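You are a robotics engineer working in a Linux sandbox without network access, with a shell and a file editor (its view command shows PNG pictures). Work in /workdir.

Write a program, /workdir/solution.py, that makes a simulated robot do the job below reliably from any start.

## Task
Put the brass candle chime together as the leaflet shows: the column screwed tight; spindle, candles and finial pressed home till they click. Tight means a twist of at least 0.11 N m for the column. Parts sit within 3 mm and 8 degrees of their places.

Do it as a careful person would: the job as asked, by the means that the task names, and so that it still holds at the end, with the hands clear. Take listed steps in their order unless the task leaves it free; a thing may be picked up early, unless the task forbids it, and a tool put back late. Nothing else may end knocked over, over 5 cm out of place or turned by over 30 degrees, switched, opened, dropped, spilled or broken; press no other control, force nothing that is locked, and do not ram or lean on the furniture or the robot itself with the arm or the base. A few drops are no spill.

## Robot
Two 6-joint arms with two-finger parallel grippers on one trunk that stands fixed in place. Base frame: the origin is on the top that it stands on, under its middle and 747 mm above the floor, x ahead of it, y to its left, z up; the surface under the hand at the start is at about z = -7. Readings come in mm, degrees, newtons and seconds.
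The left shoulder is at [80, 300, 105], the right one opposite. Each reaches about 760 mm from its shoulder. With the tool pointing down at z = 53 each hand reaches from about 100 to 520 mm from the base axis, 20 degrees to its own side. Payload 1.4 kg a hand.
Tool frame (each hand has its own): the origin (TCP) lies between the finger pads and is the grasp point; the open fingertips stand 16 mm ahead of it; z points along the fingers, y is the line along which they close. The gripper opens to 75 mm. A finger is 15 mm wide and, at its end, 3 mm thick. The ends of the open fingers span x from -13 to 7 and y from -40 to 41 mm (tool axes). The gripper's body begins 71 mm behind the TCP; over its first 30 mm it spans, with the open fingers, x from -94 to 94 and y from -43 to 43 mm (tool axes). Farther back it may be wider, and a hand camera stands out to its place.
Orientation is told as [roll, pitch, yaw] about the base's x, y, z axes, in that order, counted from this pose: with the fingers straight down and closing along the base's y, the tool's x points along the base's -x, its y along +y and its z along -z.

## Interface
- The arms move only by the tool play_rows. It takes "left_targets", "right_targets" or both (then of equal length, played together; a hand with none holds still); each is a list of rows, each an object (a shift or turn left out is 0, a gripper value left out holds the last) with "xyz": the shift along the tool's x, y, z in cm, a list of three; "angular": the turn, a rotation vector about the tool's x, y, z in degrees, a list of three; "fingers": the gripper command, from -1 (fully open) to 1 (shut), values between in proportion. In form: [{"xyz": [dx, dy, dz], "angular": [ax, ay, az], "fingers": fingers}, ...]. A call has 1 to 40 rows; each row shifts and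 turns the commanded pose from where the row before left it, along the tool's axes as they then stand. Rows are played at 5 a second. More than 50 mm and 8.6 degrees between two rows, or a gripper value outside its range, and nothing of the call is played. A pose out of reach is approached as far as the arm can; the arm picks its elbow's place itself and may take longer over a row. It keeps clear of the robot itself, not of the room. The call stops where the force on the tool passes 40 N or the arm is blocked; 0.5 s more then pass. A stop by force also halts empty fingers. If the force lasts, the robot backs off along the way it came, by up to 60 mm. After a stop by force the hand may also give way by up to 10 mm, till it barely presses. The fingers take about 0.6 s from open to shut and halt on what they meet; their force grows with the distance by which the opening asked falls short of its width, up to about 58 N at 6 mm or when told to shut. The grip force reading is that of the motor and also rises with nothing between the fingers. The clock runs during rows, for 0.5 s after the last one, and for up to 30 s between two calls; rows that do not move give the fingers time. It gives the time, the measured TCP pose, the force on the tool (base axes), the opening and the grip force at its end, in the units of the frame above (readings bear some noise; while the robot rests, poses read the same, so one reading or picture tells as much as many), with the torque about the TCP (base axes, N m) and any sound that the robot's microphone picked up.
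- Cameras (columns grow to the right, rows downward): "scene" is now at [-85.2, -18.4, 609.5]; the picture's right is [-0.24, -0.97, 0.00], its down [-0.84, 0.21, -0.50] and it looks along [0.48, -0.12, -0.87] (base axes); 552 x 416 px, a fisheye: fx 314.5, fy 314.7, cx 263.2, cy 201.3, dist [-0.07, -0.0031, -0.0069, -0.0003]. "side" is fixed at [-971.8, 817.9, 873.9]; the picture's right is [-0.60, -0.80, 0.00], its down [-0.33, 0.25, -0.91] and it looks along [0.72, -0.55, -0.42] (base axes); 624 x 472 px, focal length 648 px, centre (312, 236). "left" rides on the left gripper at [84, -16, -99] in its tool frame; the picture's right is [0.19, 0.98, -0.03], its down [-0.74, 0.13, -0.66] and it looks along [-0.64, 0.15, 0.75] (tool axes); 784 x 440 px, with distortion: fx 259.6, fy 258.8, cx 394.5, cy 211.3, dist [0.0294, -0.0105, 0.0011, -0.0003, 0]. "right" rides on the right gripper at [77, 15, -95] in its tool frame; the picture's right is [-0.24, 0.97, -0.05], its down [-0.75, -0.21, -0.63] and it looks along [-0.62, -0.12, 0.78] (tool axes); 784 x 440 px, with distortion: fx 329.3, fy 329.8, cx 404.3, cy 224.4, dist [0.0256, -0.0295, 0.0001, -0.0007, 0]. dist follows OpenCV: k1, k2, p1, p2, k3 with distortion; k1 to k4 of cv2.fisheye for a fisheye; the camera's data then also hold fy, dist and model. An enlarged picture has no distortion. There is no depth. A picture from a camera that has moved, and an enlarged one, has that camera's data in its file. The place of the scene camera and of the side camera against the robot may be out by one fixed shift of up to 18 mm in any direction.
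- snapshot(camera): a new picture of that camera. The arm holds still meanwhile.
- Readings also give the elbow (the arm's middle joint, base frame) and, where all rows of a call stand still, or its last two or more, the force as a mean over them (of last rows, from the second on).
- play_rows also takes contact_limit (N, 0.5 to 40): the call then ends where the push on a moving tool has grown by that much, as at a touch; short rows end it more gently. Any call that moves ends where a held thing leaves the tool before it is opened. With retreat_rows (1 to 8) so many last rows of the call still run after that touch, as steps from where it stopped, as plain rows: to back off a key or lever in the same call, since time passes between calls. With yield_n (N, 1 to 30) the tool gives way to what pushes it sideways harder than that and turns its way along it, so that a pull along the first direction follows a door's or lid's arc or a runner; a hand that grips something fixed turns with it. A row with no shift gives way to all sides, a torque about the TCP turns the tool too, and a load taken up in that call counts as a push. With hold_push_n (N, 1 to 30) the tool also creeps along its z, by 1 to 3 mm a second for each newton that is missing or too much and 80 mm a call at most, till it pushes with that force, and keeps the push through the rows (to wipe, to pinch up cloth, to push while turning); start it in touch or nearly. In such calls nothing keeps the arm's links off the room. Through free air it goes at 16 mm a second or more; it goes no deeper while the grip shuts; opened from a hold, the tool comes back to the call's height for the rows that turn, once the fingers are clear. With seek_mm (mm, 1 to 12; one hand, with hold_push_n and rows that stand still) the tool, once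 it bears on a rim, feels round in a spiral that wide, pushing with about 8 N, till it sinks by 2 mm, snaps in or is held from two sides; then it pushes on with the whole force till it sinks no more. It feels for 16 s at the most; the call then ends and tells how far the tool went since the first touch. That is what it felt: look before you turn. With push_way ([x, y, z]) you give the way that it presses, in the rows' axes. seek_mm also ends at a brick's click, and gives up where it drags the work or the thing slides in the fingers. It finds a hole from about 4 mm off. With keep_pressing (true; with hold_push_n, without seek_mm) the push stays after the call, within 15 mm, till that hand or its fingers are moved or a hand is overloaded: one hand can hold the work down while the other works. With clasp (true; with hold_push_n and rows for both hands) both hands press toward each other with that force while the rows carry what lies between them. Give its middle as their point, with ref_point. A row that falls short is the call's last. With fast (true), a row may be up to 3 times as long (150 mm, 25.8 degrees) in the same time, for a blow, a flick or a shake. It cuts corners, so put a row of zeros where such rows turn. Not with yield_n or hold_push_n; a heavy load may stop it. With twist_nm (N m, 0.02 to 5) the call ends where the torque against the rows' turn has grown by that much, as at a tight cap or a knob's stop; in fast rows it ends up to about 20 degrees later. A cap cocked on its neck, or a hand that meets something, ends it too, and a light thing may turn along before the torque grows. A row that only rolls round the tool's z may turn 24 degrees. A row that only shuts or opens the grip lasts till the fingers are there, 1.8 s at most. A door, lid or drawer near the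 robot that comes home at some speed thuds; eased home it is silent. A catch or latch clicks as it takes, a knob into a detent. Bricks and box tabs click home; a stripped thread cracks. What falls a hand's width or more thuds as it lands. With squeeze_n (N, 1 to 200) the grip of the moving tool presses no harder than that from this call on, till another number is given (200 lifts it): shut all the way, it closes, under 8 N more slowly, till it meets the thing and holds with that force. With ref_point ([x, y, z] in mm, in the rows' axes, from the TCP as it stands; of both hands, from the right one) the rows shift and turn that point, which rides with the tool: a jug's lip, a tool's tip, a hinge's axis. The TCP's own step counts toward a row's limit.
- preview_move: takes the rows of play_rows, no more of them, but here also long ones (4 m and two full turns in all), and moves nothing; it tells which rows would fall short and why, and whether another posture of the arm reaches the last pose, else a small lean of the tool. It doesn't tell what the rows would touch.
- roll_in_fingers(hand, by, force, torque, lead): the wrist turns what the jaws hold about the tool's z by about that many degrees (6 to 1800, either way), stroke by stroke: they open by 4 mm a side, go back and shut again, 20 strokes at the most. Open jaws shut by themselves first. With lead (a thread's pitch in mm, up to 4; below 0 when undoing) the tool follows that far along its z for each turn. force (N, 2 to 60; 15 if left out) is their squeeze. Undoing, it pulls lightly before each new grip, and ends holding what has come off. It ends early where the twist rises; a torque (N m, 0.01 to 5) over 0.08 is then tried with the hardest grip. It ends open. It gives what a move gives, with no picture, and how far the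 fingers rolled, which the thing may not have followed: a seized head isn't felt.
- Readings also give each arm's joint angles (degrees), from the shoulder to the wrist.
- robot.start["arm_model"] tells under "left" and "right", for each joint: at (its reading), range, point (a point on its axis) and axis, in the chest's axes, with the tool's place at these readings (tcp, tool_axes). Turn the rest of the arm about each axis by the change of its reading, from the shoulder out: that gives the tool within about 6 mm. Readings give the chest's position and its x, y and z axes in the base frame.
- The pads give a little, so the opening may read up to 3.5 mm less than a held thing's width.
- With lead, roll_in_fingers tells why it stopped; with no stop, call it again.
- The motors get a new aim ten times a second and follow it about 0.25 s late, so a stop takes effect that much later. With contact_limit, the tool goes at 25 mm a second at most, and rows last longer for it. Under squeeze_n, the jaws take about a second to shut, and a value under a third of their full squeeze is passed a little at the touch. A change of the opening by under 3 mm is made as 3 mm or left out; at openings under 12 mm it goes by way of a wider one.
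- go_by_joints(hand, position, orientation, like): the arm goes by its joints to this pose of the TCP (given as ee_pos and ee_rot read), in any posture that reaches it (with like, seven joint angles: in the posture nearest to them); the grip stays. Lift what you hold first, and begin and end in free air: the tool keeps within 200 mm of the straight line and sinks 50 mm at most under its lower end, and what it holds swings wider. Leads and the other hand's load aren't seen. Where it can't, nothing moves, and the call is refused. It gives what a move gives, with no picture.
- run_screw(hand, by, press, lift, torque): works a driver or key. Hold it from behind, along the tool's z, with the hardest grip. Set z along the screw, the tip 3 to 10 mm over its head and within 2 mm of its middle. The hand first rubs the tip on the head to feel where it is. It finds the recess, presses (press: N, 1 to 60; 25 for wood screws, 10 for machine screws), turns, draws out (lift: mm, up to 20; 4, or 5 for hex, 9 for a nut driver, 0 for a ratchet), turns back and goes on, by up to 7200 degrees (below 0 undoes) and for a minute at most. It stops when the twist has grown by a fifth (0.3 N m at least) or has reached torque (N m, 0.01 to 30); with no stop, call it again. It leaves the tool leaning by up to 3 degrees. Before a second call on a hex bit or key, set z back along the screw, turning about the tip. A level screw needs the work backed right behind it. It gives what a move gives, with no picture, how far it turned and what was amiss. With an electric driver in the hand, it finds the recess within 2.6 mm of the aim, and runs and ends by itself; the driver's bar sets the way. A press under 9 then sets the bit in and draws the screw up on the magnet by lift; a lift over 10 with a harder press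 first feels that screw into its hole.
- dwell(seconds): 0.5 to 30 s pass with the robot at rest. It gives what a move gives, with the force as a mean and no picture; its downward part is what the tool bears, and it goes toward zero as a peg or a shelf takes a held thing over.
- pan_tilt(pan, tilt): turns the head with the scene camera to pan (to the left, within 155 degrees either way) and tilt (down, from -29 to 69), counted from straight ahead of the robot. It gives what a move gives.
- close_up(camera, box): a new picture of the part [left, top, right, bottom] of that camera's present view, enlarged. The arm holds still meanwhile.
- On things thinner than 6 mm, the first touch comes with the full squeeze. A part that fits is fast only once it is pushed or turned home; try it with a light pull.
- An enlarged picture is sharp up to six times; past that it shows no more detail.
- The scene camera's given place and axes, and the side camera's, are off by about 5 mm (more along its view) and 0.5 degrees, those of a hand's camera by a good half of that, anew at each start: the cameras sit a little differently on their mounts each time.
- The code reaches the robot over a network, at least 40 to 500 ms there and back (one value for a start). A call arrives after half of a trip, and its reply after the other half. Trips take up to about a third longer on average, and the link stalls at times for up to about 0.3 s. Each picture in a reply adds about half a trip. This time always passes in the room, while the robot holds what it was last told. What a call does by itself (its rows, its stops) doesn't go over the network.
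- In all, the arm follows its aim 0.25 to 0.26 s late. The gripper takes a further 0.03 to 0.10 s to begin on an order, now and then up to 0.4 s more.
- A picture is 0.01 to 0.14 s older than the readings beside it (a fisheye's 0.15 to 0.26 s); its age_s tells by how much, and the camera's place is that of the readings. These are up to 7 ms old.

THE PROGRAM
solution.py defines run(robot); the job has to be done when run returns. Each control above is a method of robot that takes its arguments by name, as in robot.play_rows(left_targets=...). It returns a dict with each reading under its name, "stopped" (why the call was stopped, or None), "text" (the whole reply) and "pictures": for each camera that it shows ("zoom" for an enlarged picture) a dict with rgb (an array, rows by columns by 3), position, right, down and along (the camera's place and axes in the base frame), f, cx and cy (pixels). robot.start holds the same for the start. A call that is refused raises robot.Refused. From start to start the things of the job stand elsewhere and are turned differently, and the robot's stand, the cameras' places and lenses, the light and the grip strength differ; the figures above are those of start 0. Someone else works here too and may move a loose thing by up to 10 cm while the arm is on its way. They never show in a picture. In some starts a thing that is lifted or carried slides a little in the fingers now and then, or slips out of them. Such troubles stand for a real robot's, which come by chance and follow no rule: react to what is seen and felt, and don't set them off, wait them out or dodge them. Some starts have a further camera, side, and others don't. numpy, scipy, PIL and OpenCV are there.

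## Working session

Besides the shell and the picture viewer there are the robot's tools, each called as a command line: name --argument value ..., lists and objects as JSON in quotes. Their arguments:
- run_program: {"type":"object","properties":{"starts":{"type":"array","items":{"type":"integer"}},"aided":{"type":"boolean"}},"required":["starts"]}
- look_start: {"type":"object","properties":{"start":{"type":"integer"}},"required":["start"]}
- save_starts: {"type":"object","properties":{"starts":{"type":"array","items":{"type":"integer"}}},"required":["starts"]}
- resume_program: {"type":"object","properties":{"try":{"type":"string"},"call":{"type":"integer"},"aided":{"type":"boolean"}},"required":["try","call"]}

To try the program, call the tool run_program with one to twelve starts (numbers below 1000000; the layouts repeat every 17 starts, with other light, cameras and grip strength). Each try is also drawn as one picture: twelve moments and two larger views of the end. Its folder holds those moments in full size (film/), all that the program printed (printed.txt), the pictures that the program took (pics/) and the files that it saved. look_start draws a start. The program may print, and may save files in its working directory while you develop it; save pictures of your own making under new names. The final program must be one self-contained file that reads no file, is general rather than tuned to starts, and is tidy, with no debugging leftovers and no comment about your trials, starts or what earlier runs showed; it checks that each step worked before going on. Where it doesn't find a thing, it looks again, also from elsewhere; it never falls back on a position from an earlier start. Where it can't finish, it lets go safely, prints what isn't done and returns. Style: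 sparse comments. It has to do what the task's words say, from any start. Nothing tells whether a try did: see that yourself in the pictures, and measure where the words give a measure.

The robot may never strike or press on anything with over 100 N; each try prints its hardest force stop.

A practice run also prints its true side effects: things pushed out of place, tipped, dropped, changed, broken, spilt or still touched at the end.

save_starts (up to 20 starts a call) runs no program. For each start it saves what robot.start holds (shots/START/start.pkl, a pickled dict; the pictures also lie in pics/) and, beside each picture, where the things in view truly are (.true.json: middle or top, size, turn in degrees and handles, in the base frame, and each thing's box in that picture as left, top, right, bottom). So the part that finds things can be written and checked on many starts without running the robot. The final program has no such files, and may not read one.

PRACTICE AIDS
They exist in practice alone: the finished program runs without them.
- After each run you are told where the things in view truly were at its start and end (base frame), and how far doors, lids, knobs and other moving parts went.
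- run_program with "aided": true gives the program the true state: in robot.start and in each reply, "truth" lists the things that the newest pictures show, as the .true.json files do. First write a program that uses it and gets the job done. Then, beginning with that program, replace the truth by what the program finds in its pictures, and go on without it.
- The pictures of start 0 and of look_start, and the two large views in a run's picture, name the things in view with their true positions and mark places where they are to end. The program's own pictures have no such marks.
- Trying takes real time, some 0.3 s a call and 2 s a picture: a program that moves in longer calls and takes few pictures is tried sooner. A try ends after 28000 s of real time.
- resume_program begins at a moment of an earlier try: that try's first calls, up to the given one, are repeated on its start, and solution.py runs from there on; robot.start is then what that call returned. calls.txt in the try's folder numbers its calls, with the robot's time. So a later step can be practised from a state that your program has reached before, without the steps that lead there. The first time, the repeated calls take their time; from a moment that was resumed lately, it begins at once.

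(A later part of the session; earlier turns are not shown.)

```bash
cd /workdir && cat src/d_view.py src/e_belief.py
```

```text
from c_parts import *  # DEV


# ---------------------------------------------------------------- pictures

WAYS = 8


def ramp(value, low, high):
    return np.clip((value - low) / (high - low), 0, 1)


def camera_pose(picture):
    axes = np.column_stack([picture[key] for key in ('right', 'down', 'along')])
    return pose(Rotation.from_matrix(axes).as_matrix(), picture['position'])


def way_of(normals):
    return np.round(np.arctan2(normals[..., 1], normals[..., 0]) * WAYS / math.pi).astype(int) % WAYS


class Lens:
    """Where directions fall in a camera's plain, distorted picture."""

    def __init__(self, picture):
        self.f = np.array([picture['f'], picture.get('fy', picture['f'])])
        self.centre = np.array([picture['cx'], picture['cy']])
        self.size = np.array(picture['rgb'].shape[1::-1])
        self.fisheye = picture.get('model') == 'fisheye'
        self.k = np.r_[1, list(picture.get('dist', ()))[:4 if self.fisheye else 2]][::-1]

    def pixels(self, points):
        flat = points[..., :2] / np.maximum(points[..., 2:], 1e-3)
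        r = norm(flat, axis=-1, keepdims=True) + 1e-9
        bent = np.arctan(r) if self.fisheye else r
        return self.centre + self.f * flat / r * bent * np.polyval(self.k, np.minimum(bent, 1.4) ** 2)

    def shows(self, points, border=0):
        uv = self.pixels(points)
        return ((uv > border) & (uv < self.size - border)).all(-1) & (points[..., 2] > 20)


class View:
    """An enlarged picture, good for as long as its camera stands still."""

    def __init__(self, camera, rgb, f, centre):
        self.camera, self.rgb, self.f, self.centre = camera, np.ascontiguousarray(rgb), f, np.array(centre)
        self.size = np.array(rgb.shape[1::-1])

    def pixels(self, local):
        return self.centre + self.f * local[..., :2] / np.maximum(local[..., 2:], 1)

    def project(self, points):
        return self.pixels(apply(inv(self.camera.pose()), points))

    def inside(self, uv, border=3):
        return ((uv > border) & (uv < self.size - 1 - border)).all(-1)

    def colour_at(self, colour, points):
        """How much the picture looks like that material at each point; NaN outside it."""
        uv = self.project(points)
        u, v = np.moveaxis(uv.clip(0, self.size - 1).round().astype(int), -1, 0)
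        return np.where(self.inside(uv), self.colours[colour][v, u], np.nan)

    @cached_property
    def smooth(self):
        return cv2.GaussianBlur(self.rgb.astype(np.float32), (0, 0), 0.9)

    @cached_property
    def slopes(self):
        return [cv2.Sobel(self.smooth, -1, *order, scale=1 / 8) for order in ((1, 0), (0, 1))]

    @cached_property
    def grain(self):
        return 0.6 + float(np.percentile(norm(self.slopes[0][::5, ::5], axis=2), 40))

    @cached_property
    def edge_distance(self):
        """For each of WAYS edge directions, every pixel's distance to the nearest such edge."""
        gx, gy = self.slopes
        found = cv2.Canny((8 * gx).astype(np.int16), (8 * gy).astype(np.int16), 10 * self.grain, 20 * self.grain,
                          L2gradient=True)
        v, u = np.nonzero(found)
        a, b = gx[v, u], gy[v, u]
        way = np.arctan2(2 * (a * b).sum(1), (a * a - b * b).sum(1)) * WAYS / (2 * math.pi)
        maps = np.empty((WAYS, *found.shape), np.uint8)
        for k in range(WAYS):
            alike = abs((way - k + WAYS / 2) % WAYS - WAYS / 2) < 0.85
            free = np.ones(found.shape, np.uint8)
            free[v[alike], u[alike]] = 0
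            maps[k] = cv2.convertScaleAbs(cv2.distanceTransform(free, cv2.DIST_L2, 3))
        return maps

    @cached_property
    def colours(self):
        """How much each pixel looks like each material, from 0 to 1."""
        r, g, b = np.moveaxis(np.log(self.smooth + 8), 2, 0)
        yellow, red = g - b, r - g
        return {
            'brass': ramp(yellow, 0.28, 0.5) * ramp(red, 0.75, 0.55),
            'red': ramp(red, 0.5, 0.8) * ramp(yellow, 0.55, 0.35),
            'wood': ramp(yellow, 0.04, 0.12) * ramp(yellow, 0.55, 0.42) * ramp(red, -0.08, 0) * ramp(g, 4.5, 4.8),
            'grey': ramp(abs(r - b), 0.25, 0.12) * ramp(abs(red), 0.3, 0.15) * ramp(g, 4.1, 4.5)}

    def edges_across(self, uv, normals, reach):
        """The strongest edges along each normal: their offsets in pixels and how sure they are."""
        steps = np.arange(-math.ceil(reach) - 1, math.ceil(reach) + 2)
        grid = (uv[:, None] + steps[:, None] * normals[:, None]).astype(np.float32)
        aside = (1.5 * normals[:, None, ::-1] * (1, -1)).astype(np.float32)
        gx, gy = [sum(cv2.remap(g, grid + k * aside, None, cv2.INTER_LINEAR) for k in (-1, 0, 1)) / 3
                  for g in self.slopes]
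        nx, ny = normals.T[:, :, None, None].astype(np.float32)
        across, along = norm(gx * nx + gy * ny, axis=2), norm(gx * ny - gy * nx, axis=2)
        before, here, after = across[:, :-2], across[:, 1:-1], across[:, 2:]
        peak = (here >= before) & (here > after) & (here > 2.5 * along[:, 1:-1])
        strength = np.maximum(here - self.grain, 0) * peak
        offsets = steps[1:-1] + np.clip(0.5 * (after - before) / np.maximum(2 * here - before - after, 1e-6), -1, 1)
        best = np.argsort(-strength, axis=1)[:, :5]
        strength = np.take_along_axis(strength, best, 1)
        return np.take_along_axis(offsets, best, 1), strength / (strength + 3 * self.grain)
from d_view import *  # DEV


# ---------------------------------------------------------------- what is believed about cameras, arms and things

def spread(shift, turn):
    """Standard deviations of a pose, from millimetres and degrees (one value or three each)."""
    return np.r_[np.ones(3) * shift, np.ones(3) * turn * RAD]


def twist_basis(R, p):
    """Maps a shift and a turn about p, in the axes R, to a twist about the base frame's origin."""
    return np.block([[R, np.cross(p, R.T).T], [np.zeros((3, 3)), R]])


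class Belief:
    """One Kalman filter over all estimates, six numbers each."""

    def __init__(self):
        self.estimates, self.cov = [], np.zeros((0, 0))

    def save(self):
        return [e.value for e in self.estimates], self.cov.copy()

    def restore(self, saved, step=None):
        self.cov = saved[1].copy()
        for e, value in zip(self.estimates, saved[0]):
            if step is None or not step[e.at].any():
                e.value = value
            else:
                e.value = nudged(value, step[e.at]) if value.ndim == 2 else value + step[e.at]

    def observe(self, J, misses, sigma):
        gain = np.linalg.solve(J @ self.cov @ J.T + np.eye(len(J)) * np.square(sigma), J @ self.cov).T
        self.cov = self.cov - gain @ J @ self.cov
        self.restore(self.save(), gain @ misses)

    def twist(self, *terms):
        J = np.zeros((6, len(self.cov)))
        for estimate, columns in terms:
            J[:, estimate.at] = columns
        return J


class Estimate:
    def __init__(self, belief, value, sigma):
        self.belief, self.at = belief, slice(len(belief.cov), len(belief.cov) + 6)
        belief.estimates.append(self)
        belief.cov = np.pad(belief.cov, (0, 6))
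        self.reset(value, sigma)

    def reset(self, value, sigma):
        self.value = value
        self.loosen(sigma, keep=0)

    def loosen(self, sigma, keep=1):
        cov, keep = self.belief.cov, np.ones(6) * keep
        cov[self.at] *= keep[:, None]
        cov[:, self.at] *= keep
        cov[self.at, self.at] += np.diag(np.square(sigma))


class Placed:
    """A pose that is estimated, either in the base frame or in the tool frame of its carrier."""

    def __init__(self, belief, T, sigma, carrier=None, pivot=(0, 0, 0)):
        self.belief, self.estimate = belief, Estimate(belief, T, sigma)
        self.carrier, self.pivot = carrier, np.array(pivot, float)

    def put(self, T, sigma, carrier=None, pivot=None):
        self.carrier = carrier
        self.pivot = self.pivot if pivot is None else np.array(pivot, float)
        T = T @ pose(p=self.pivot)
        self.estimate.reset(inv(carrier.pose()) @ T if carrier else T, sigma)

    def local(self):
        return self.estimate.value @ pose(p=-self.pivot)

    def pose(self):
        return self.carrier.pose() @ self.local() if self.carrier else self.local()

    def twist(self):
        if not self.carrier:
            return self.belief.twist((self.estimate, twist_basis(np.eye(3), self.estimate.value[:3, 3])))
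        tool = self.carrier.pose()
        own = twist_basis(tool[:3, :3], apply(tool, self.estimate.value[:3, 3]))
        return self.carrier.twist() + self.belief.twist((self.estimate, own))


class Camera(Placed):
    def __init__(self, belief, name, picture, T, sigma, carrier=None):
        super().__init__(belief, T, sigma, carrier)
        self.name, self.lens = name, Lens(picture)


class Body(Placed):
    def __init__(self, belief, kind):
        super().__init__(belief, np.eye(4), spread(1, 1), pivot=kind.shape.middle)
        self.kind, self.shape, self.found = kind, kind.shape, False
        self.riders, self.seat, self.secure = [], None, False

    @property
    def fitted(self):
        return isinstance(self.carrier, Body)

    @property
    def known(self):
        return self.carrier.found if self.fitted else self.found

    def freedom(self, shift):
        """Standard deviations for a slip of about that many millimetres; what is flat stays flat."""
        sigma = spread(shift, shift / self.shape.radius / RAD)
        return sigma * (1, 1, 0, 0, 0, 1) if self.kind.flat else sigma

    def point(self, height):
        return apply(self.pose(), height * UP)

    def middle(self):
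        return apply(self.pose(), self.shape.middle)

    def axis(self):
        return self.pose()[:3, 2]

    def skin(self):
        return apply(self.pose(), self.shape.skin)


def unhidden(points, eye, solids):
    seen = np.ones(len(points), bool)
    for shape, T in solids:
        back = inv(T)
        seen[seen] = ~shape.hides(apply(back, points[seen]), apply(back, eye))
    return seen


class Trace:
    """The outline of one body, as one view would show it at the pose T."""

    def __init__(self, view, body, T, solids, most=260):
        self.view, self.body, self.support = view, body, 0.0
        eye = view.camera.pose()[:3, 3]
        points, tangents, normals, rim = body.shape.outline(apply(inv(T), eye))
        keep = np.flatnonzero(view.inside(view.project(apply(T, points))))
        self.share = len(keep) / max(len(points), 1)
        if len(keep) > most:
            keep = keep[np.random.default_rng(0).permutation(len(keep))[:most]]
        solids = [*solids, *((rider.shape, T @ rider.local()) for rider in body.riders)]
        seen = unhidden(apply(T, points[keep] + 0.3 * normals[keep]), eye, solids)
        self.share *= seen.mean() if len(keep) else 0
        keep = keep[seen]
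        self.points, self.tangents, self.normals, self.rim = points[keep], tangents[keep], normals[keep], rim[keep]
        self.scale = view.f / max(apply(inv(view.camera.pose()) @ T, body.shape.middle)[2], 40)

    def __len__(self):
        return len(self.points)

    def pixels(self, T):
        M = inv(self.view.camera.pose()) @ T
        uv = self.view.pixels(apply(M, self.points))
        along = unit(self.view.pixels(apply(M, self.points + 0.1 * self.tangents)) - uv)
        return uv, along[:, ::-1] * (1, -1)

    def likeness(self, T):
        """How well the picture has the body's colour within the outline and lacks it outside."""
        middle = self.body.shape.middle
        rings = [middle + size * (self.points - middle) for size in (0.65, 1.8)]
        inner, outer = np.nan_to_num(self.view.colour_at(self.body.kind.colour, apply(T, rings))).mean(1)
        return inner * (1 - 0.9 * outer)

    def all_round(self):
        """The support with each direction of edges counted alike; a mere straight line has little."""
        ways = way_of(self.across)
        return np.average(self.hits, weights=1 / (np.bincount(ways)[ways] + 4))

    def aim_at(self, T):
        self.anchors, self.across = self.pixels(T)
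        self.offsets, self.sure = np.zeros((len(self), 1)), np.ones((len(self), 1))

    def seek_edges(self, reach):
        self.anchors, self.across = self.pixels(self.body.pose())
        self.offsets, self.sure = self.view.edges_across(self.anchors, self.across, reach)

    def equations(self, blur, gate):
        """Normal equations for the body's twist against the camera's."""
        camera = self.view.camera.pose()
        world = apply(self.body.pose(), self.points)
        local = apply(inv(camera), world)
        misses = self.offsets - ((self.view.pixels(local) - self.anchors) * self.across).sum(1)[:, None]
        weights = self.sure * np.exp(-0.5 * (misses / (gate * (1 + 0.05 * self.scale))) ** 2)
        total = weights.sum(1) + 1e-9
        self.hits = ((abs(misses) < 1 + 0.08 * self.scale) & (self.sure > 0.1)).any(1)
        self.support = np.average(self.hits, weights=0.4 + 0.6 * self.rim)
        depth = np.maximum(local[:, 2:], 1)
        slope = np.column_stack([self.across, -(self.across * local[:, :2] / depth).sum(1)]) * self.view.f / depth
        slope = slope @ camera[:3, :3].T
        rows = np.hstack([slope, np.cross(world, slope)])
        # Neighbouring edge points err together, so a whole outline counts as 25 points at most.
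        weight = total / (total + 0.15) / max(len(self) / 25, 3) / (blur ** 2 + (0.06 * self.scale) ** 2)
        return rows.T @ (rows * weight[:, None]), rows.T @ (weight * (weights * misses).sum(1) / total)


def fit(belief, traces, guesses=None, reach=6):
    """Updates the belief so that the traces lie on edges; guesses tell where to begin."""
    saved, step = belief.save(), np.zeros(len(belief.cov))

    def improve(blur, gate):
        J = np.vstack([t.body.twist() - t.view.camera.twist() for t in traces])
        parts = [t.equations(blur, gate) for t in traces]
        H, b = block_diag(*[p[0] for p in parts]), np.concatenate([p[1] for p in parts])
        PJ = saved[1] @ J.T
        gain = np.linalg.solve((np.eye(len(J)) + H @ J @ PJ).T, PJ.T).T
        step[:] = gain @ (b + H @ (J @ step))
        belief.restore(saved, step)
        return gain, H @ PJ.T

    if guesses:
        for t in traces:
            t.aim_at(guesses.get(t.body, t.body.pose()))
            t.sure *= t.body in guesses
        for _ in range(3):
            improve(1, 1e4)
    for gates in ((reach / 2, reach / 3, reach / 4), (1.5, 1.2, 0.9), (0.7, 0.7)):
        for t in traces:
            t.seek_edges(2.5 * gates[0] * (1 + 0.05 * t.scale) + 1)
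        for gate in gates:
            gain, rest = improve(0.6 * gate, gate)
    cov = saved[1] - gain @ rest
    belief.cov = (cov + cov.T) / 2


def edge_score(traces, poses, tolerance):
    """For each pose, the share of outline points that lie within about tolerance mm of a like edge."""
    total, count = 0, 0
    for t in traces:
        every = len(t) // 110 + 1
        M = (inv(t.view.camera.pose()) @ poses)[:, :3].astype(np.float32)
        x, y, z = np.moveaxis(M[:, :, :3] @ t.points[::every].T.astype(np.float32) + M[:, :, 3:], 1, 0)
        z = np.float32(t.view.f) / np.maximum(z, 1)
        u = (x * z + np.float32(t.view.centre[0] + 0.5)).astype(int).clip(0, t.view.size[0] - 1)
        v = (y * z + np.float32(t.view.centre[1] + 0.5)).astype(int).clip(0, t.view.size[1] - 1)
        distance = t.view.edge_distance[way_of(t.pixels(poses[0])[1][::every]), v, u]
        total = total + np.maximum(1 - distance / (1.5 + tolerance * t.scale), 0).sum(1)
        count += distance.shape[1]
    return total / count


def search(traces, T, cov, rng, count=1200):
    """The pose near T that best suits the edges; cov spreads the middle's shift and turn, in base axes."""
    shape = traces[0].body.shape
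    middle, root = apply(T, shape.middle), np.linalg.cholesky(cov + 1e-9 * np.eye(6))
    wide = math.sqrt(np.trace(cov[:3, :3]) / 3 + np.trace(cov[3:, 3:]) * shape.radius ** 2 / 12)
    steps = np.zeros((1, 6))
    for shrink, keep in ((1.2, 60), (0.45, 30), (0.2, 12), (0.1, 5), (0.04, 1)):
        fresh = steps[rng.integers(len(steps), size=count)] + shrink * rng.normal(size=(count, 6)) @ root.T
        steps = np.vstack([steps, fresh])
        turns = Rotation.from_rotvec(steps[:, 3:]).as_matrix()
        poses = np.tile(T, (len(steps), 1, 1))
        poses[:, :3, :3] = turns @ T[:3, :3]
        poses[:, :3, 3] = middle + steps[:, :3] + turns @ (T[:3, 3] - middle)
        score = edge_score(traces, poses, 0.7 * shrink * wide) - 0.002 * (np.linalg.solve(root, steps.T) ** 2).sum(0)
        best = np.argsort(-score)[:keep]
        steps, count = steps[best], max(count * 2 // 3, 200)
    return poses[best[0]], score[best[0]]
```

```bash
cd /workdir && cat src/f_arm.py src/g_space.py src/h_find.py
```

```text
from e_belief import *  # DEV
import dev  # DEV


# ---------------------------------------------------------------- the arms

HOME = np.array([0, -20, 0, 72, 0, 0.0])


class Setback(Exception):
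    """A step went wrong and may be tried again."""


def chain(root, q):
    """The frames of the six links and of the tool, for one posture or many."""
    frames, q = [root], np.asarray(q)
    for k, (shift, axis) in enumerate(JOINTS):
        step = spin(axis, q[..., k])
        step[..., :3, 3] = shift
        frames.append(frames[-1] @ step)
    return frames[1:] + [frames[-1] @ FLANGE]


def posture(root, T):
    """The elbow-up joint angles for one tool pose or many; NaN where out of reach."""
    W = inv(root) @ T @ inv(FLANGE)
    swivel = np.arctan2(W[..., 1, 3], W[..., 0, 3])
    W = spin(2, -swivel / RAD) @ W
    pitch = np.arctan2(-W[..., 0, 0], -W[..., 2, 0]) + math.pi / 2
    side, roll = np.arcsin(np.clip(W[..., 1, 0], -1, 1)), np.arctan2(-W[..., 1, 2], W[..., 1, 1])
    upper, fore, wrist = JOINTS[2][0][2], norm(JOINTS[3][0]), JOINTS[4][0][0]
    out, up = W[..., 0, 3] - JOINTS[1][0][0] - wrist * np.cos(pitch), W[..., 2, 3] + wrist * np.sin(pitch)
    cos = (out ** 2 + up ** 2 - upper ** 2 - fore ** 2) / (2 * upper * fore)
    bend = np.arccos(np.where(abs(cos) < 1, cos, np.nan))
    shoulder = np.arctan2(out, up) - np.arctan2(fore * np.sin(bend), upper + fore * cos)
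    elbow = bend - math.atan2(JOINTS[3][0][0], JOINTS[3][0][2])
    return np.stack([swivel, shoulder, elbow, pitch - shoulder - elbow, side, roll], -1) / RAD


def joint_twists(frames):
    """The twist that one radian of each joint gives, as columns."""
    axes = np.array([T[:3, axis] for T, (_, axis) in zip(frames, JOINTS)])
    return np.hstack([np.cross([T[:3, 3] for T in frames[:6]], axes), axes]).T


def gravity_torques(q):
    frames = chain(np.eye(4), q)
    weights = -9.81 * MASSES[:, None] * UP
    loads = np.hstack([weights, np.cross([apply(T, c) for T, c in zip(frames, MASS_CENTRES)], weights)])
    return (np.cumsum(loads[::-1], axis=0)[::-1] * joint_twists(frames).T).sum(1) / 1000


def torques_from(q, lift, point):
    """The joint torques from an upward force at a point of the tool frame."""
    frames = chain(np.eye(4), q)
    point = frames[-1][..., :3, :] @ (*point, 1)
    levers = [np.cross(T[..., :3, axis], point - T[..., :3, 3])[..., 2] for T, (_, axis) in zip(frames, JOINTS)]
    return lift * np.stack(levers, -1) / 1000


class Arm:
    """One arm: its readings, the errors that lie between them and its true pose, and its moves."""
    USED = [0, 1, 3, 4, 5, 6]
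    PLAY = np.array([0.2, 0.2, 0.25, 0.3, 0.25, 0.2])
    SHIVER = np.linspace(1, 0, 11) * (-1) ** np.arange(11)
    LASH = np.array([0, 0.25, 0.1, 0.1, 0.08, 0])

    def __init__(self, link, belief, side):
        self.link, self.belief, self.side = link, belief, side
        start, model = link.reading, link.reading['arm_model'][side]
        self.inward = 1 if side == 'right' else -1
        signs, zeros = np.array([self.inward, 1, 1, 1, -self.inward, self.inward]), np.array([0, 0, 90, 0, 90, 0])
        self.low, self.high = np.sort((np.array(model['range'])[self.USED].T - zeros) * signs, axis=0)
        self.low[2] = max(self.low[2], -62)
        chest = np.round(start['chest position'])
        self.mount = pose(p=chest + [*model['point'][0][:2], model['point'][1][2]])
        self.root = Estimate(belief, self.mount @ spin(1, -1.1), spread((15, 8, 6), (0.3, 0.5, 1)))
        self.bias = Estimate(belief, np.zeros(6), [0.1, 0.5, 0.4, 3.5, 3, 3])
        self.flex = Estimate(belief, np.array([0, 0.03, 0.05, 0.28, 0.45, 0.28]), [0.01, 0.01, 0.01, 0.05, 0.1, 0.1])
        self.play = Estimate(belief, np.zeros(6), self.PLAY)
        self.q, self.held, self.cached, self.calibrated = None, None, None, False
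        self.trim, self.failed = np.zeros(6), []
        self.parked = HOME + (-80 * self.inward, 20, -12, 0, 0, 0)
        self.read()
        self.aim = self.reported
        picture = start['pictures'][side]
        eye = self.given_eye = inv(pose(frame(*model['tool_axes'][::-2]), chest + model['tcp'])) @ camera_pose(picture)
        self.camera = Camera(belief, side, picture, eye, spread(3, 0.4), self)
        behind = apply(eye, (0, 0, -16))
        self.palm = Shape(blocks=[PALM_BLOCK, apply(eye, box((-13, 13), (-13, 13), (-29, -3))),
                                  drum((-30, 0, -122), behind, 6)])
        self.links = [Shape(blocks=blocks) for blocks in LINK_BLOCKS]
        self.fingers = [Shape(blocks=[b * (1, way, 1) for b in FINGER_BLOCKS]) for way in (1, -1)]
        self.jaws = Body(belief, OPEN_JAWS)
        self.jaws.put(self.pose(), spread((0.7, 0.1, 0.7), 0.1), self)
        # The errors largely cancel in the position at which the hand starts.
        J = np.linalg.solve(twist_basis(np.eye(3), self.reported[:3, 3]), self.twist())
        belief.observe(J[:3], offset(self.reported, self.pose())[:3], 2)

    def read(self):
        reading = self.link.reading
        turn = Rotation.from_euler('xyz', reading[self.side + '_ee_rot'], degrees=True).as_matrix()
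        self.opening = reading[self.side + '_grip_width']
        self.force, self.moment = (np.array(reading[self.side + name]) for name in ('_contact_force', '_moment'))
        self.stands_at(pose(turn * (-1, 1, -1), reading[self.side + '_ee_pos']))

    def stands_at(self, reported):
        before, q = self.q, posture(self.mount, reported)
        self.q, self.reported, self.torques, self.cached = q, reported, gravity_torques(q) + self.burden(q), None
        if before is not None:
            self.shake(abs(q - before).max() / 50 + np.eye(6)[0] * min(abs(q - before)[0], 0.5))

    def shake(self, amount):
        """Lets the estimate of the play in the gears fade. Cramped postures are modelled less well."""
        keep, cramped = np.exp(-np.asarray(amount)), 1 - self.state()[3]
        self.play.value = self.play.value * keep
        self.play.loosen(self.PLAY * (1 + 5 * cramped) * np.sqrt(1 - keep ** 2), keep)

    def burden(self, q, push=0):
        """The joint torques from the load's weight, less the force with which it is pushed down."""
        if not self.held:
            return np.zeros(6)
        return torques_from(q, push - self.held.kind.weight, apply(self.held.local(), self.held.shape.middle))

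    def error(self, torques):
        return self.bias.value + self.flex.value * torques + self.LASH * np.tanh(torques / 0.03) + self.play.value

    def rerooted(self, q, root):
        """The posture that puts the tool where q would from that root, as far as a few degrees allow."""
        change = np.nan_to_num(self.solve(chain(root, q)[-1]) - q)
        share = 7.6 / np.maximum(abs(change).max(-1, keepdims=True), 7.6)
        return q + share * change, share

    def state(self):
        values = [e.value for e in (self.root, self.bias, self.flex, self.play)]
        if self.cached is None or any(a is not b for a, b in zip(values, self.cached[0])):
            q, share = self.rerooted(self.q, self.root.value)
            q = q + self.error(self.torques)
            frames = chain(self.mount, q)
            self.cached = values, q, frames, joint_twists(frames) * RAD, share
        return self.cached[1:]

    def angles(self):
        return self.state()[0]

    def frames(self):
        return self.state()[1]

    def pose(self):
        return self.frames()[-1]

    def twist(self):
        joints = self.state()[2]
        return self.belief.twist((self.root, twist_basis(np.eye(3), self.root.value[:3, 3])),
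                                 (self.bias, joints), (self.play, joints), (self.flex, joints * self.torques))

    def tool_at(self, q):
        return chain(self.mount, q)[-1]

    def solve(self, T):
        return posture(self.mount, T)

    def reading_for(self, q, torques):
        """What the joints read when the arm truly stands at q."""
        return self.rerooted(q - self.error(torques), self.mount @ inv(self.root.value) @ self.mount)[0]

    def slack(self, q):
        """Degrees left to the nearest joint limit, true or read; below 0 for what can't be reached."""
        read = self.reading_for(q, self.torques)
        left = np.minimum(np.minimum(q, read) - self.low, self.high - np.maximum(q, read))
        return np.nan_to_num(left.min(-1), nan=-99)

    def awkward(self, q):
        """A cost for postures that are cramped, stretched, near a limit or like one that failed."""
        wrist = norm(chain(self.mount, q)[4][..., :2, 3] - self.mount[:2, 3], axis=-1)
        return (3 * ramp(wrist, 190, 60) + 2 * ramp(q[..., 2], -25, -62) + 2 * ramp(abs(q[..., 4]), 55, 90)
                + ramp(self.slack(q), 8, 1) + sum(6 * ramp(norm(q - bad, axis=-1), 30, 0) for bad in self.failed))

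    def solids(self, frames=None, opening=None):
        frames = frames or self.frames()
        half = (self.opening if opening is None else opening) / 2
        fingers = [(shape, frames[-1] @ pose(p=way * half * Y)) for shape, way in zip(self.fingers, (1, -1))]
        return [*zip(self.links, frames), (self.palm, frames[-1]), *fingers]

    def command_for(self, q, push):
        """The pose to command so that the arm truly stands at q and pushes down with that force."""
        burden = self.burden(q, push)
        q = self.reading_for(q, gravity_torques(q) + burden) - burden / STIFFNESS
        return self.tool_at(np.clip(q, self.low + 0.3, self.high - 0.3))

    def commands_through(self, postures, push):
        """Commanded poses, a row apart, that lead the arm through these true postures."""
        aims = [self.aim]
        for q, force in zip(postures, np.ones(len(postures)) * push):
            gap = offset(goal := self.command_for(q, force), aims[-1])
            pieces = int(max(norm(gap[:3]) / 48, norm(gap[3:]) / RAD / 8.3)) + 1
            aims += [nudged(aims[-1], gap * k / pieces) for k in range(1, pieces)] + [goal]
        return aims[1:]

    def play_rows(self, aims, **fingers):
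        steps = [inv(a) @ b for a, b in itertools.pairwise([self.aim, *aims])]
        rows = [{'xyz': (T[:3, 3] / 10).tolist(), 'angular': (rotvec(T[:3, :3]) / RAD).tolist()} for T in steps]
        reply = self.link.call('play_rows', **{self.side + '_targets': [fingers] * bool(fingers) + rows})
        if reply['stopped']:
            self.aim = self.reported
            raise Setback(f'the {self.side} arm was {reply["stopped"]}')
        short = re.search(r'out of reach.*?rows? (\d+)', reply['text'])
        self.aim = aims[int(short[1]) - 1 if short and not fingers else -1]
        if short and not fingers:
            self.failed.append(self.angles())
            raise Setback(f'the {self.side} arm fell short')

    def follow(self, postures, push=0):
        if np.isnan(postures).any():
            raise Setback(f'the {self.side} arm cannot reach there')
        aims = self.commands_through(postures, push)
        for k in range(0, len(aims), 40):
            self.play_rows(aims[k:k + 40])

    def glide(self, T, step=10):
        """Leads the tool straight to T."""
        self.follow(self.solve(np.array([*line(self.pose(), T, step), T])) + self.trim)

    def ease(self, T, within):
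        """Glides to T, and on by as much as friction holds the tool back."""
        for _ in range(3):
            self.glide(T, 6)
            if norm(offset(self.pose(), T)[:3]) < within:
                break
            self.trim = np.clip(self.trim + 0.8 * (self.solve(T) - self.angles()), -3, 3)

    def settle(self, T, within, tries=5):
        """Brings the tool to T; a fading shiver frees the joints from their friction."""
        goal = self.solve(T)
        for gain in [1, 0.7, 0.5, 0.4, 0.3, 0.3, 0.3][:tries]:
            way = self.solve(line(self.pose(), T, 10))
            self.follow(np.vstack([way, goal + np.outer(self.SHIVER, (1, 1, -1, 1, 1, 1))]) + self.trim)
            self.trim = np.clip(self.trim + gain * (goal - self.angles()), -4, 4)
            dev.log('   settle', offset(self.pose(), T)[:3], self.trim)  # DEV
            if norm(offset(self.pose(), T)[:3] * (1, 1, 0.4)) < within:
                break

    def open_to(self, opening):
        self.play_rows([self.aim], fingers=float(np.clip(1 - 2 * opening / FULL_OPENING, -1, 1)))


class Link:
    """Passes calls on to the robot and keeps its newest readings."""

    def __init__(self, robot):
        self.robot, self.reading, self.arms, self.clicks = robot, robot.start, [], 0

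    def call(self, name, **arguments):
        try:
            reply = getattr(self.robot, name)(**arguments)
        except self.robot.Refused as refusal:
            raise Setback(f'{name} was refused: {refusal}') from None
        self.clicks += any(sound in str(reply.get('heard')) for sound in ('snap', 'click'))
        if 'left_ee_pos' in reply:
            self.reading = reply
            for arm in self.arms:
                arm.read()
        return reply

    def enlarge(self, camera, corners):
        picture = self.call('close_up', camera=camera.name, box=[float(c) for c in corners])['pictures']['zoom']
        if camera.carrier:
            camera.carrier.stands_at(camera_pose(picture) @ inv(camera.carrier.given_eye))
        return View(camera, picture['rgb'], picture['f'], (picture['cx'] - 0.5, picture['cy'] - 0.5))

    def view(self, camera, points, margin):
        """A picture of these points and margin mm around them; None if they are out of the camera's sight."""
        local = apply(inv(camera.pose()), points)
        local = local[camera.lens.shows(local)]
        if len(local) < 0.2 * len(points):
            return None
        uv = camera.lens.pixels(np.vstack([local + margin * d for d in (X, -X, Y, -Y)]))
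        middle, half = (uv.max(0) + uv.min(0)) / 2, np.maximum(np.ptp(uv, axis=0) / 2, camera.lens.size / 16)
        return self.enlarge(camera, np.clip([middle - half, middle + half], 0, camera.lens.size - 1).ravel())
from f_arm import *  # DEV


# ---------------------------------------------------------------- keeping clear

LEVERS = np.array([7, 6.5, 5.5, 4, 3, 2.4])     # mm that the hand's parts go for a degree of each joint
FAR, TIGHT, NIMBLE = 30, 5, 3


def travel(a, b):
    return norm((b - a) * LEVERS, axis=-1)


class Space:
    """What one arm has to keep clear of. It may touch the target with its fingers, and mates with its load."""

    def __init__(self, cell, arm, target=None, mates=(), alone=False, beside=()):
        self.cell, self.arm, self.opening = cell, arm, arm.opening
        self.load = arm.held and apply(arm.held.local(), arm.held.shape.skin)
        self.target = target and target.skin()
        other = cell.other(arm)
        postures = [other.parked if alone else other.angles(), *beside]
        solids = [solid for q in postures for solid in other.solids(chain(other.mount, q))]
        clouds = [(apply(T, shape.skin), 22, None) for shape, T in solids]
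        clouds += [(FIXED.skin, 4, None), (GUARDED.skin, 2, None), (cell.clutter, 0, None)]
        clouds += [(b.skin(), 8 * (b.kind is LEAFLET), b) for b in cell.bodies
                   if b.known and b not in (target, arm.held)]
        self.points = np.vstack([c[0] for c in clouds])
        self.margins = np.concatenate([np.full(len(c[0]), c[1]) for c in clouds])
        self.foreign = np.concatenate([np.full(len(c[0]), c[2] not in mates) for c in clouds])
        self.columns = np.ascontiguousarray(self.points.T)

    @cached_property
    def tree(self):
        return cKDTree(self.points[self.foreign])

    def load_clearance(self, points):
        distance, index = self.tree.query(points, distance_upper_bound=2 * FAR)
        near = np.isfinite(distance)
        return (distance[near] - self.margins[self.foreign][index[near]]).min(initial=FAR)

    def clearance(self, q, nimble=1):
        """The least room round the arm in mm, up to FAR; that round fingers and load counts nimble times."""
        if self.arm.slack(q) < 0.5:
            return -FAR
        frames = chain(self.arm.mount, q)
        solids = self.arm.solids(frames, self.opening)
        corners = [apply(T, shape.corners) for shape, T in solids]
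        rooms = np.full(len(solids) + 1, float(FAR))
        for k, ((shape, T), points) in list(enumerate(zip(solids, corners)))[1:]:
            low, high = points.min(0)[:, None] - FAR, points.max(0)[:, None] + FAR
            near = ((self.columns > low) & (self.columns < high)).all(0)
            if near.any():
                rooms[k] = (shape.distance(apply(inv(T), self.points[near])) - self.margins[near]).min()
            if low[2] < FAR:
                rooms[k] = min(rooms[k], (points[:, 2] - self.cell.floor(points)).min())
            if self.target is not None and k >= len(solids) - 3:
                rooms[k] = min(rooms[k], shape.distance(apply(inv(T), self.target)).min() + 2)
        hand = np.vstack(corners[-3:])
        if self.load is not None:
            load = apply(frames[-1], self.load)
            rooms[-1] = min(self.load_clearance(load), (load[:, 2] - self.cell.floor(load)).min() + 3 * (nimble - 1))
            hand = np.vstack([hand, load[::4]])
        rooms[-3:] *= nimble
        return min(FAR, *rooms, *(shape.distance(apply(inv(T), hand)).min() - 6 for shape, T in solids[:3]))

    def cheapest(self, paths, extra, bound=math.inf):
        """The cost and index of the best of these short paths of tool poses; no index if none is under the bound."""
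        hand = np.vstack([apply(T, shape.corners) for shape, T in self.arm.solids([pose()], self.opening)[-3:]])
        lowest = (paths[:, 0, 2, :3] @ hand.T).min(1) + paths[:, 0, 2, 3]
        numbers, best = np.flatnonzero((lowest > self.cell.table() + 1) & (extra < bound)), None
        q = self.arm.solve(paths[numbers])
        costs = np.where(self.arm.slack(q).min(1) > 2, self.arm.awkward(q).max(1) + extra[numbers], math.inf)
        for k in np.argsort(costs):
            cost = costs[k]
            for angles in q[k]:
                if cost < bound:
                    room = self.clearance(angles, NIMBLE)
                    cost = max(cost, costs[k] + 30 / room - 30 / FAR) if room > TIGHT else math.inf
            if cost < bound:
                bound, best = cost, numbers[k]
        return bound, best

    def above(self, q):
        """Postures with the tool higher up, leaning outward where it has to."""
        T = self.arm.tool_at(q)
        sideways = np.cross(heading(q[0]), UP)
        for rise, back in ((35, 0), (80, 0), (140, 0), (200, 30), (60, 60)):
            shift = rise * UP - back * heading(q[0])
            tries = self.arm.solve(np.array([nudged(T, np.r_[shift, sideways * a * RAD]) for a in range(0, 60, 8)]))
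            yield from tries[self.arm.slack(tries) > 3][:1]

    def route(self, start, goal):
        """Postures that lead from start to goal by clear, straight steps of the joints; None if there are none."""
        ends = [(q, min((room := self.clearance(q)) - 1.5, 0.7 * room)) for q in (start, goal)]
        berth = 14 + 4 * min(len(self.arm.failed), 3)

        def free(q):
            return self.clearance(q) > min(berth, *(room + 0.06 * max(travel(q, end) - 40, 0) for end, room in ends))

        def open_between(a, b):
            steps = np.linspace(a, b, int(travel(a, b) / 16) + 3)[1:-1]
            return all(map(free, steps[len(steps) // 2::4])) and all(map(free, steps))

        if self.clearance(goal) < 0:
            return None
        if open_between(start, goal):
            return [start, goal]
        seeds = [*self.above(start), *self.above(goal)]
        seeds += [HOME + q * (1, 0, 0, 0, keep, 1) for q in np.linspace(start, goal, 3) for keep in (0, 1)]
        nodes, checked = [start, goal, *filter(free, seeds)], {}
        for scatter in (8, 15, 25, 35):
            cost = travel(np.array(nodes)[:, None], np.array(nodes)) + 20
            for _ in range(60):
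                for (i, j), passable in checked.items():
                    cost[i, j] = cost[j, i] = cost[i, j] * passable
                came, way = dijkstra(cost, indices=1, return_predecessors=True)[1], [0]
                while came[way[-1]] >= 0:
                    way.append(came[way[-1]])
                if len(way) == 1:
                    break
                for i, j in map(sorted, zip(way, way[1:])):
                    if (i, j) not in checked:
                        checked[i, j] = open_between(nodes[i], nodes[j])
                    if not checked[i, j]:
                        break
                else:
                    return [nodes[i] for i in way]
            nodes += filter(free, [q + self.cell.rng.normal(0, scatter, 6) for q in seeds + 4 * [start, goal]])
        return None


def paced(way, stride=42):
    """Postures along a route, one for each row, easing in and out."""
    marks = np.r_[0, np.cumsum([max(travel(a, b), 5.2 * abs(b - a).max()) + 1e-6 for a, b in zip(way, way[1:])])]
    count = int(marks[-1] / stride) + 4
    speed = np.minimum(np.minimum(np.arange(count), np.arange(count)[::-1]) + 0.6, 3.2)
    places = np.cumsum(speed) / speed.sum() * marks[-1]
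    return np.column_stack([np.interp(places, marks, joint) for joint in np.transpose(way)])
from g_space import *  # DEV
import dev  # DEV


# ---------------------------------------------------------------- finding things anywhere in a picture

def table_grid(step, z):
    return np.stack(np.meshgrid(np.arange(-90, 760, step), np.arange(-760, 760, step), [z]), -1)[:, :, 0]


def seed_places(view, kind, height, step, covered):
    """Places at that height round which the picture has more of the kind's colour than near by."""
    grid = table_grid(step, height)
    colour = view.colour_at(kind.colour, grid)
    colour[norm(abs(grid[..., :2]) - SHOULDER, axis=-1) > REACH + 150 * kind.flat] = 0
    likely = colour > 0
    colour[likely] *= ~covered(grid[likely])
    width = round(np.median(np.ptp(kind.shape.cage, axis=0)) * 0.8 / step) | 1
    amount = ndimage.uniform_filter(np.nan_to_num(colour), width)
    return grid[amount > np.maximum(0.2, 0.6 * ndimage.maximum_filter(amount, width))]


def polished(view, body, T, solids, rng):
    """The pose near T that suits the view best, and how well."""
    shape, lean = body.shape, body.kind.lean(T) + 0.5
    step, ray = max(3, shape.radius / 20), unit(apply(T, shape.middle) - view.camera.pose()[:3, 3])
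    doubt = np.diag(spread((step, step, 3), (lean, lean, 200 / shape.radius)) ** 2)
    doubt[:3, :3] += 25 * np.outer(ray, ray) * (not body.kind.flat)
    for scale in (1, 0.3, 0.1):
        trace = Trace(view, body, T, solids)
        if len(trace) < 20 or trace.share < 0.3:
            return 0, T
        T, score = search([trace], T, scale * doubt, rng, 600)
    return score * min(0.45 + trace.likeness(T), 1) * min(0.4 + trace.share, 1) * body.kind.odds(T), T


def likely_poses(view, body, table, tilts, covered):
    """Rough, distinct poses of the body that may suit this view."""
    kind, shape, rough = body.kind, body.shape, []
    step = max(3, shape.radius / 20)
    for tilt in tilts:
        attitudes = kind.attitudes(tilt)
        height = shape.middle[2] if kind.flat else BOARD_Z / 2 - apply(attitudes[0], shape.skin)[:, 2].min()
        seeds = seed_places(view, kind, table + height, step, covered)
        patches = np.floor(seeds[:, :2] / (70 + shape.radius)) @ (1, 100)
        for patch in np.unique(patches):
            places = seeds[patches == patch]
            for attitude in attitudes:
                poses = np.tile(attitude, (len(places) + 1, 1, 1))
                poses[:, :3, 3] += [places.mean(0), *places]
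                trace = Trace(view, body, poses[0], (), 100)
                if trace.share > 0.3:
                    scores = edge_score([trace], poses, 1.5 * step)
                    T = poses[scores.argmax()]
                    rough.append((scores.max() * (0.4 + trace.likeness(T)) * (1 + trace.share) * kind.odds(T), T))
    tried, found = [], []
    for _, T in sorted(rough, key=lambda entry: -entry[0]):
        mark = np.r_[apply(T, shape.middle) / (0.4 * shape.radius), T[:3, 2] * 2, T[:3, 0] * 3 * bool(kind.period)]
        if len(tried) < 10 and all(norm(mark - other) > 1 for other in tried):
            tried.append(mark)
            found.append(T)
    return found
```

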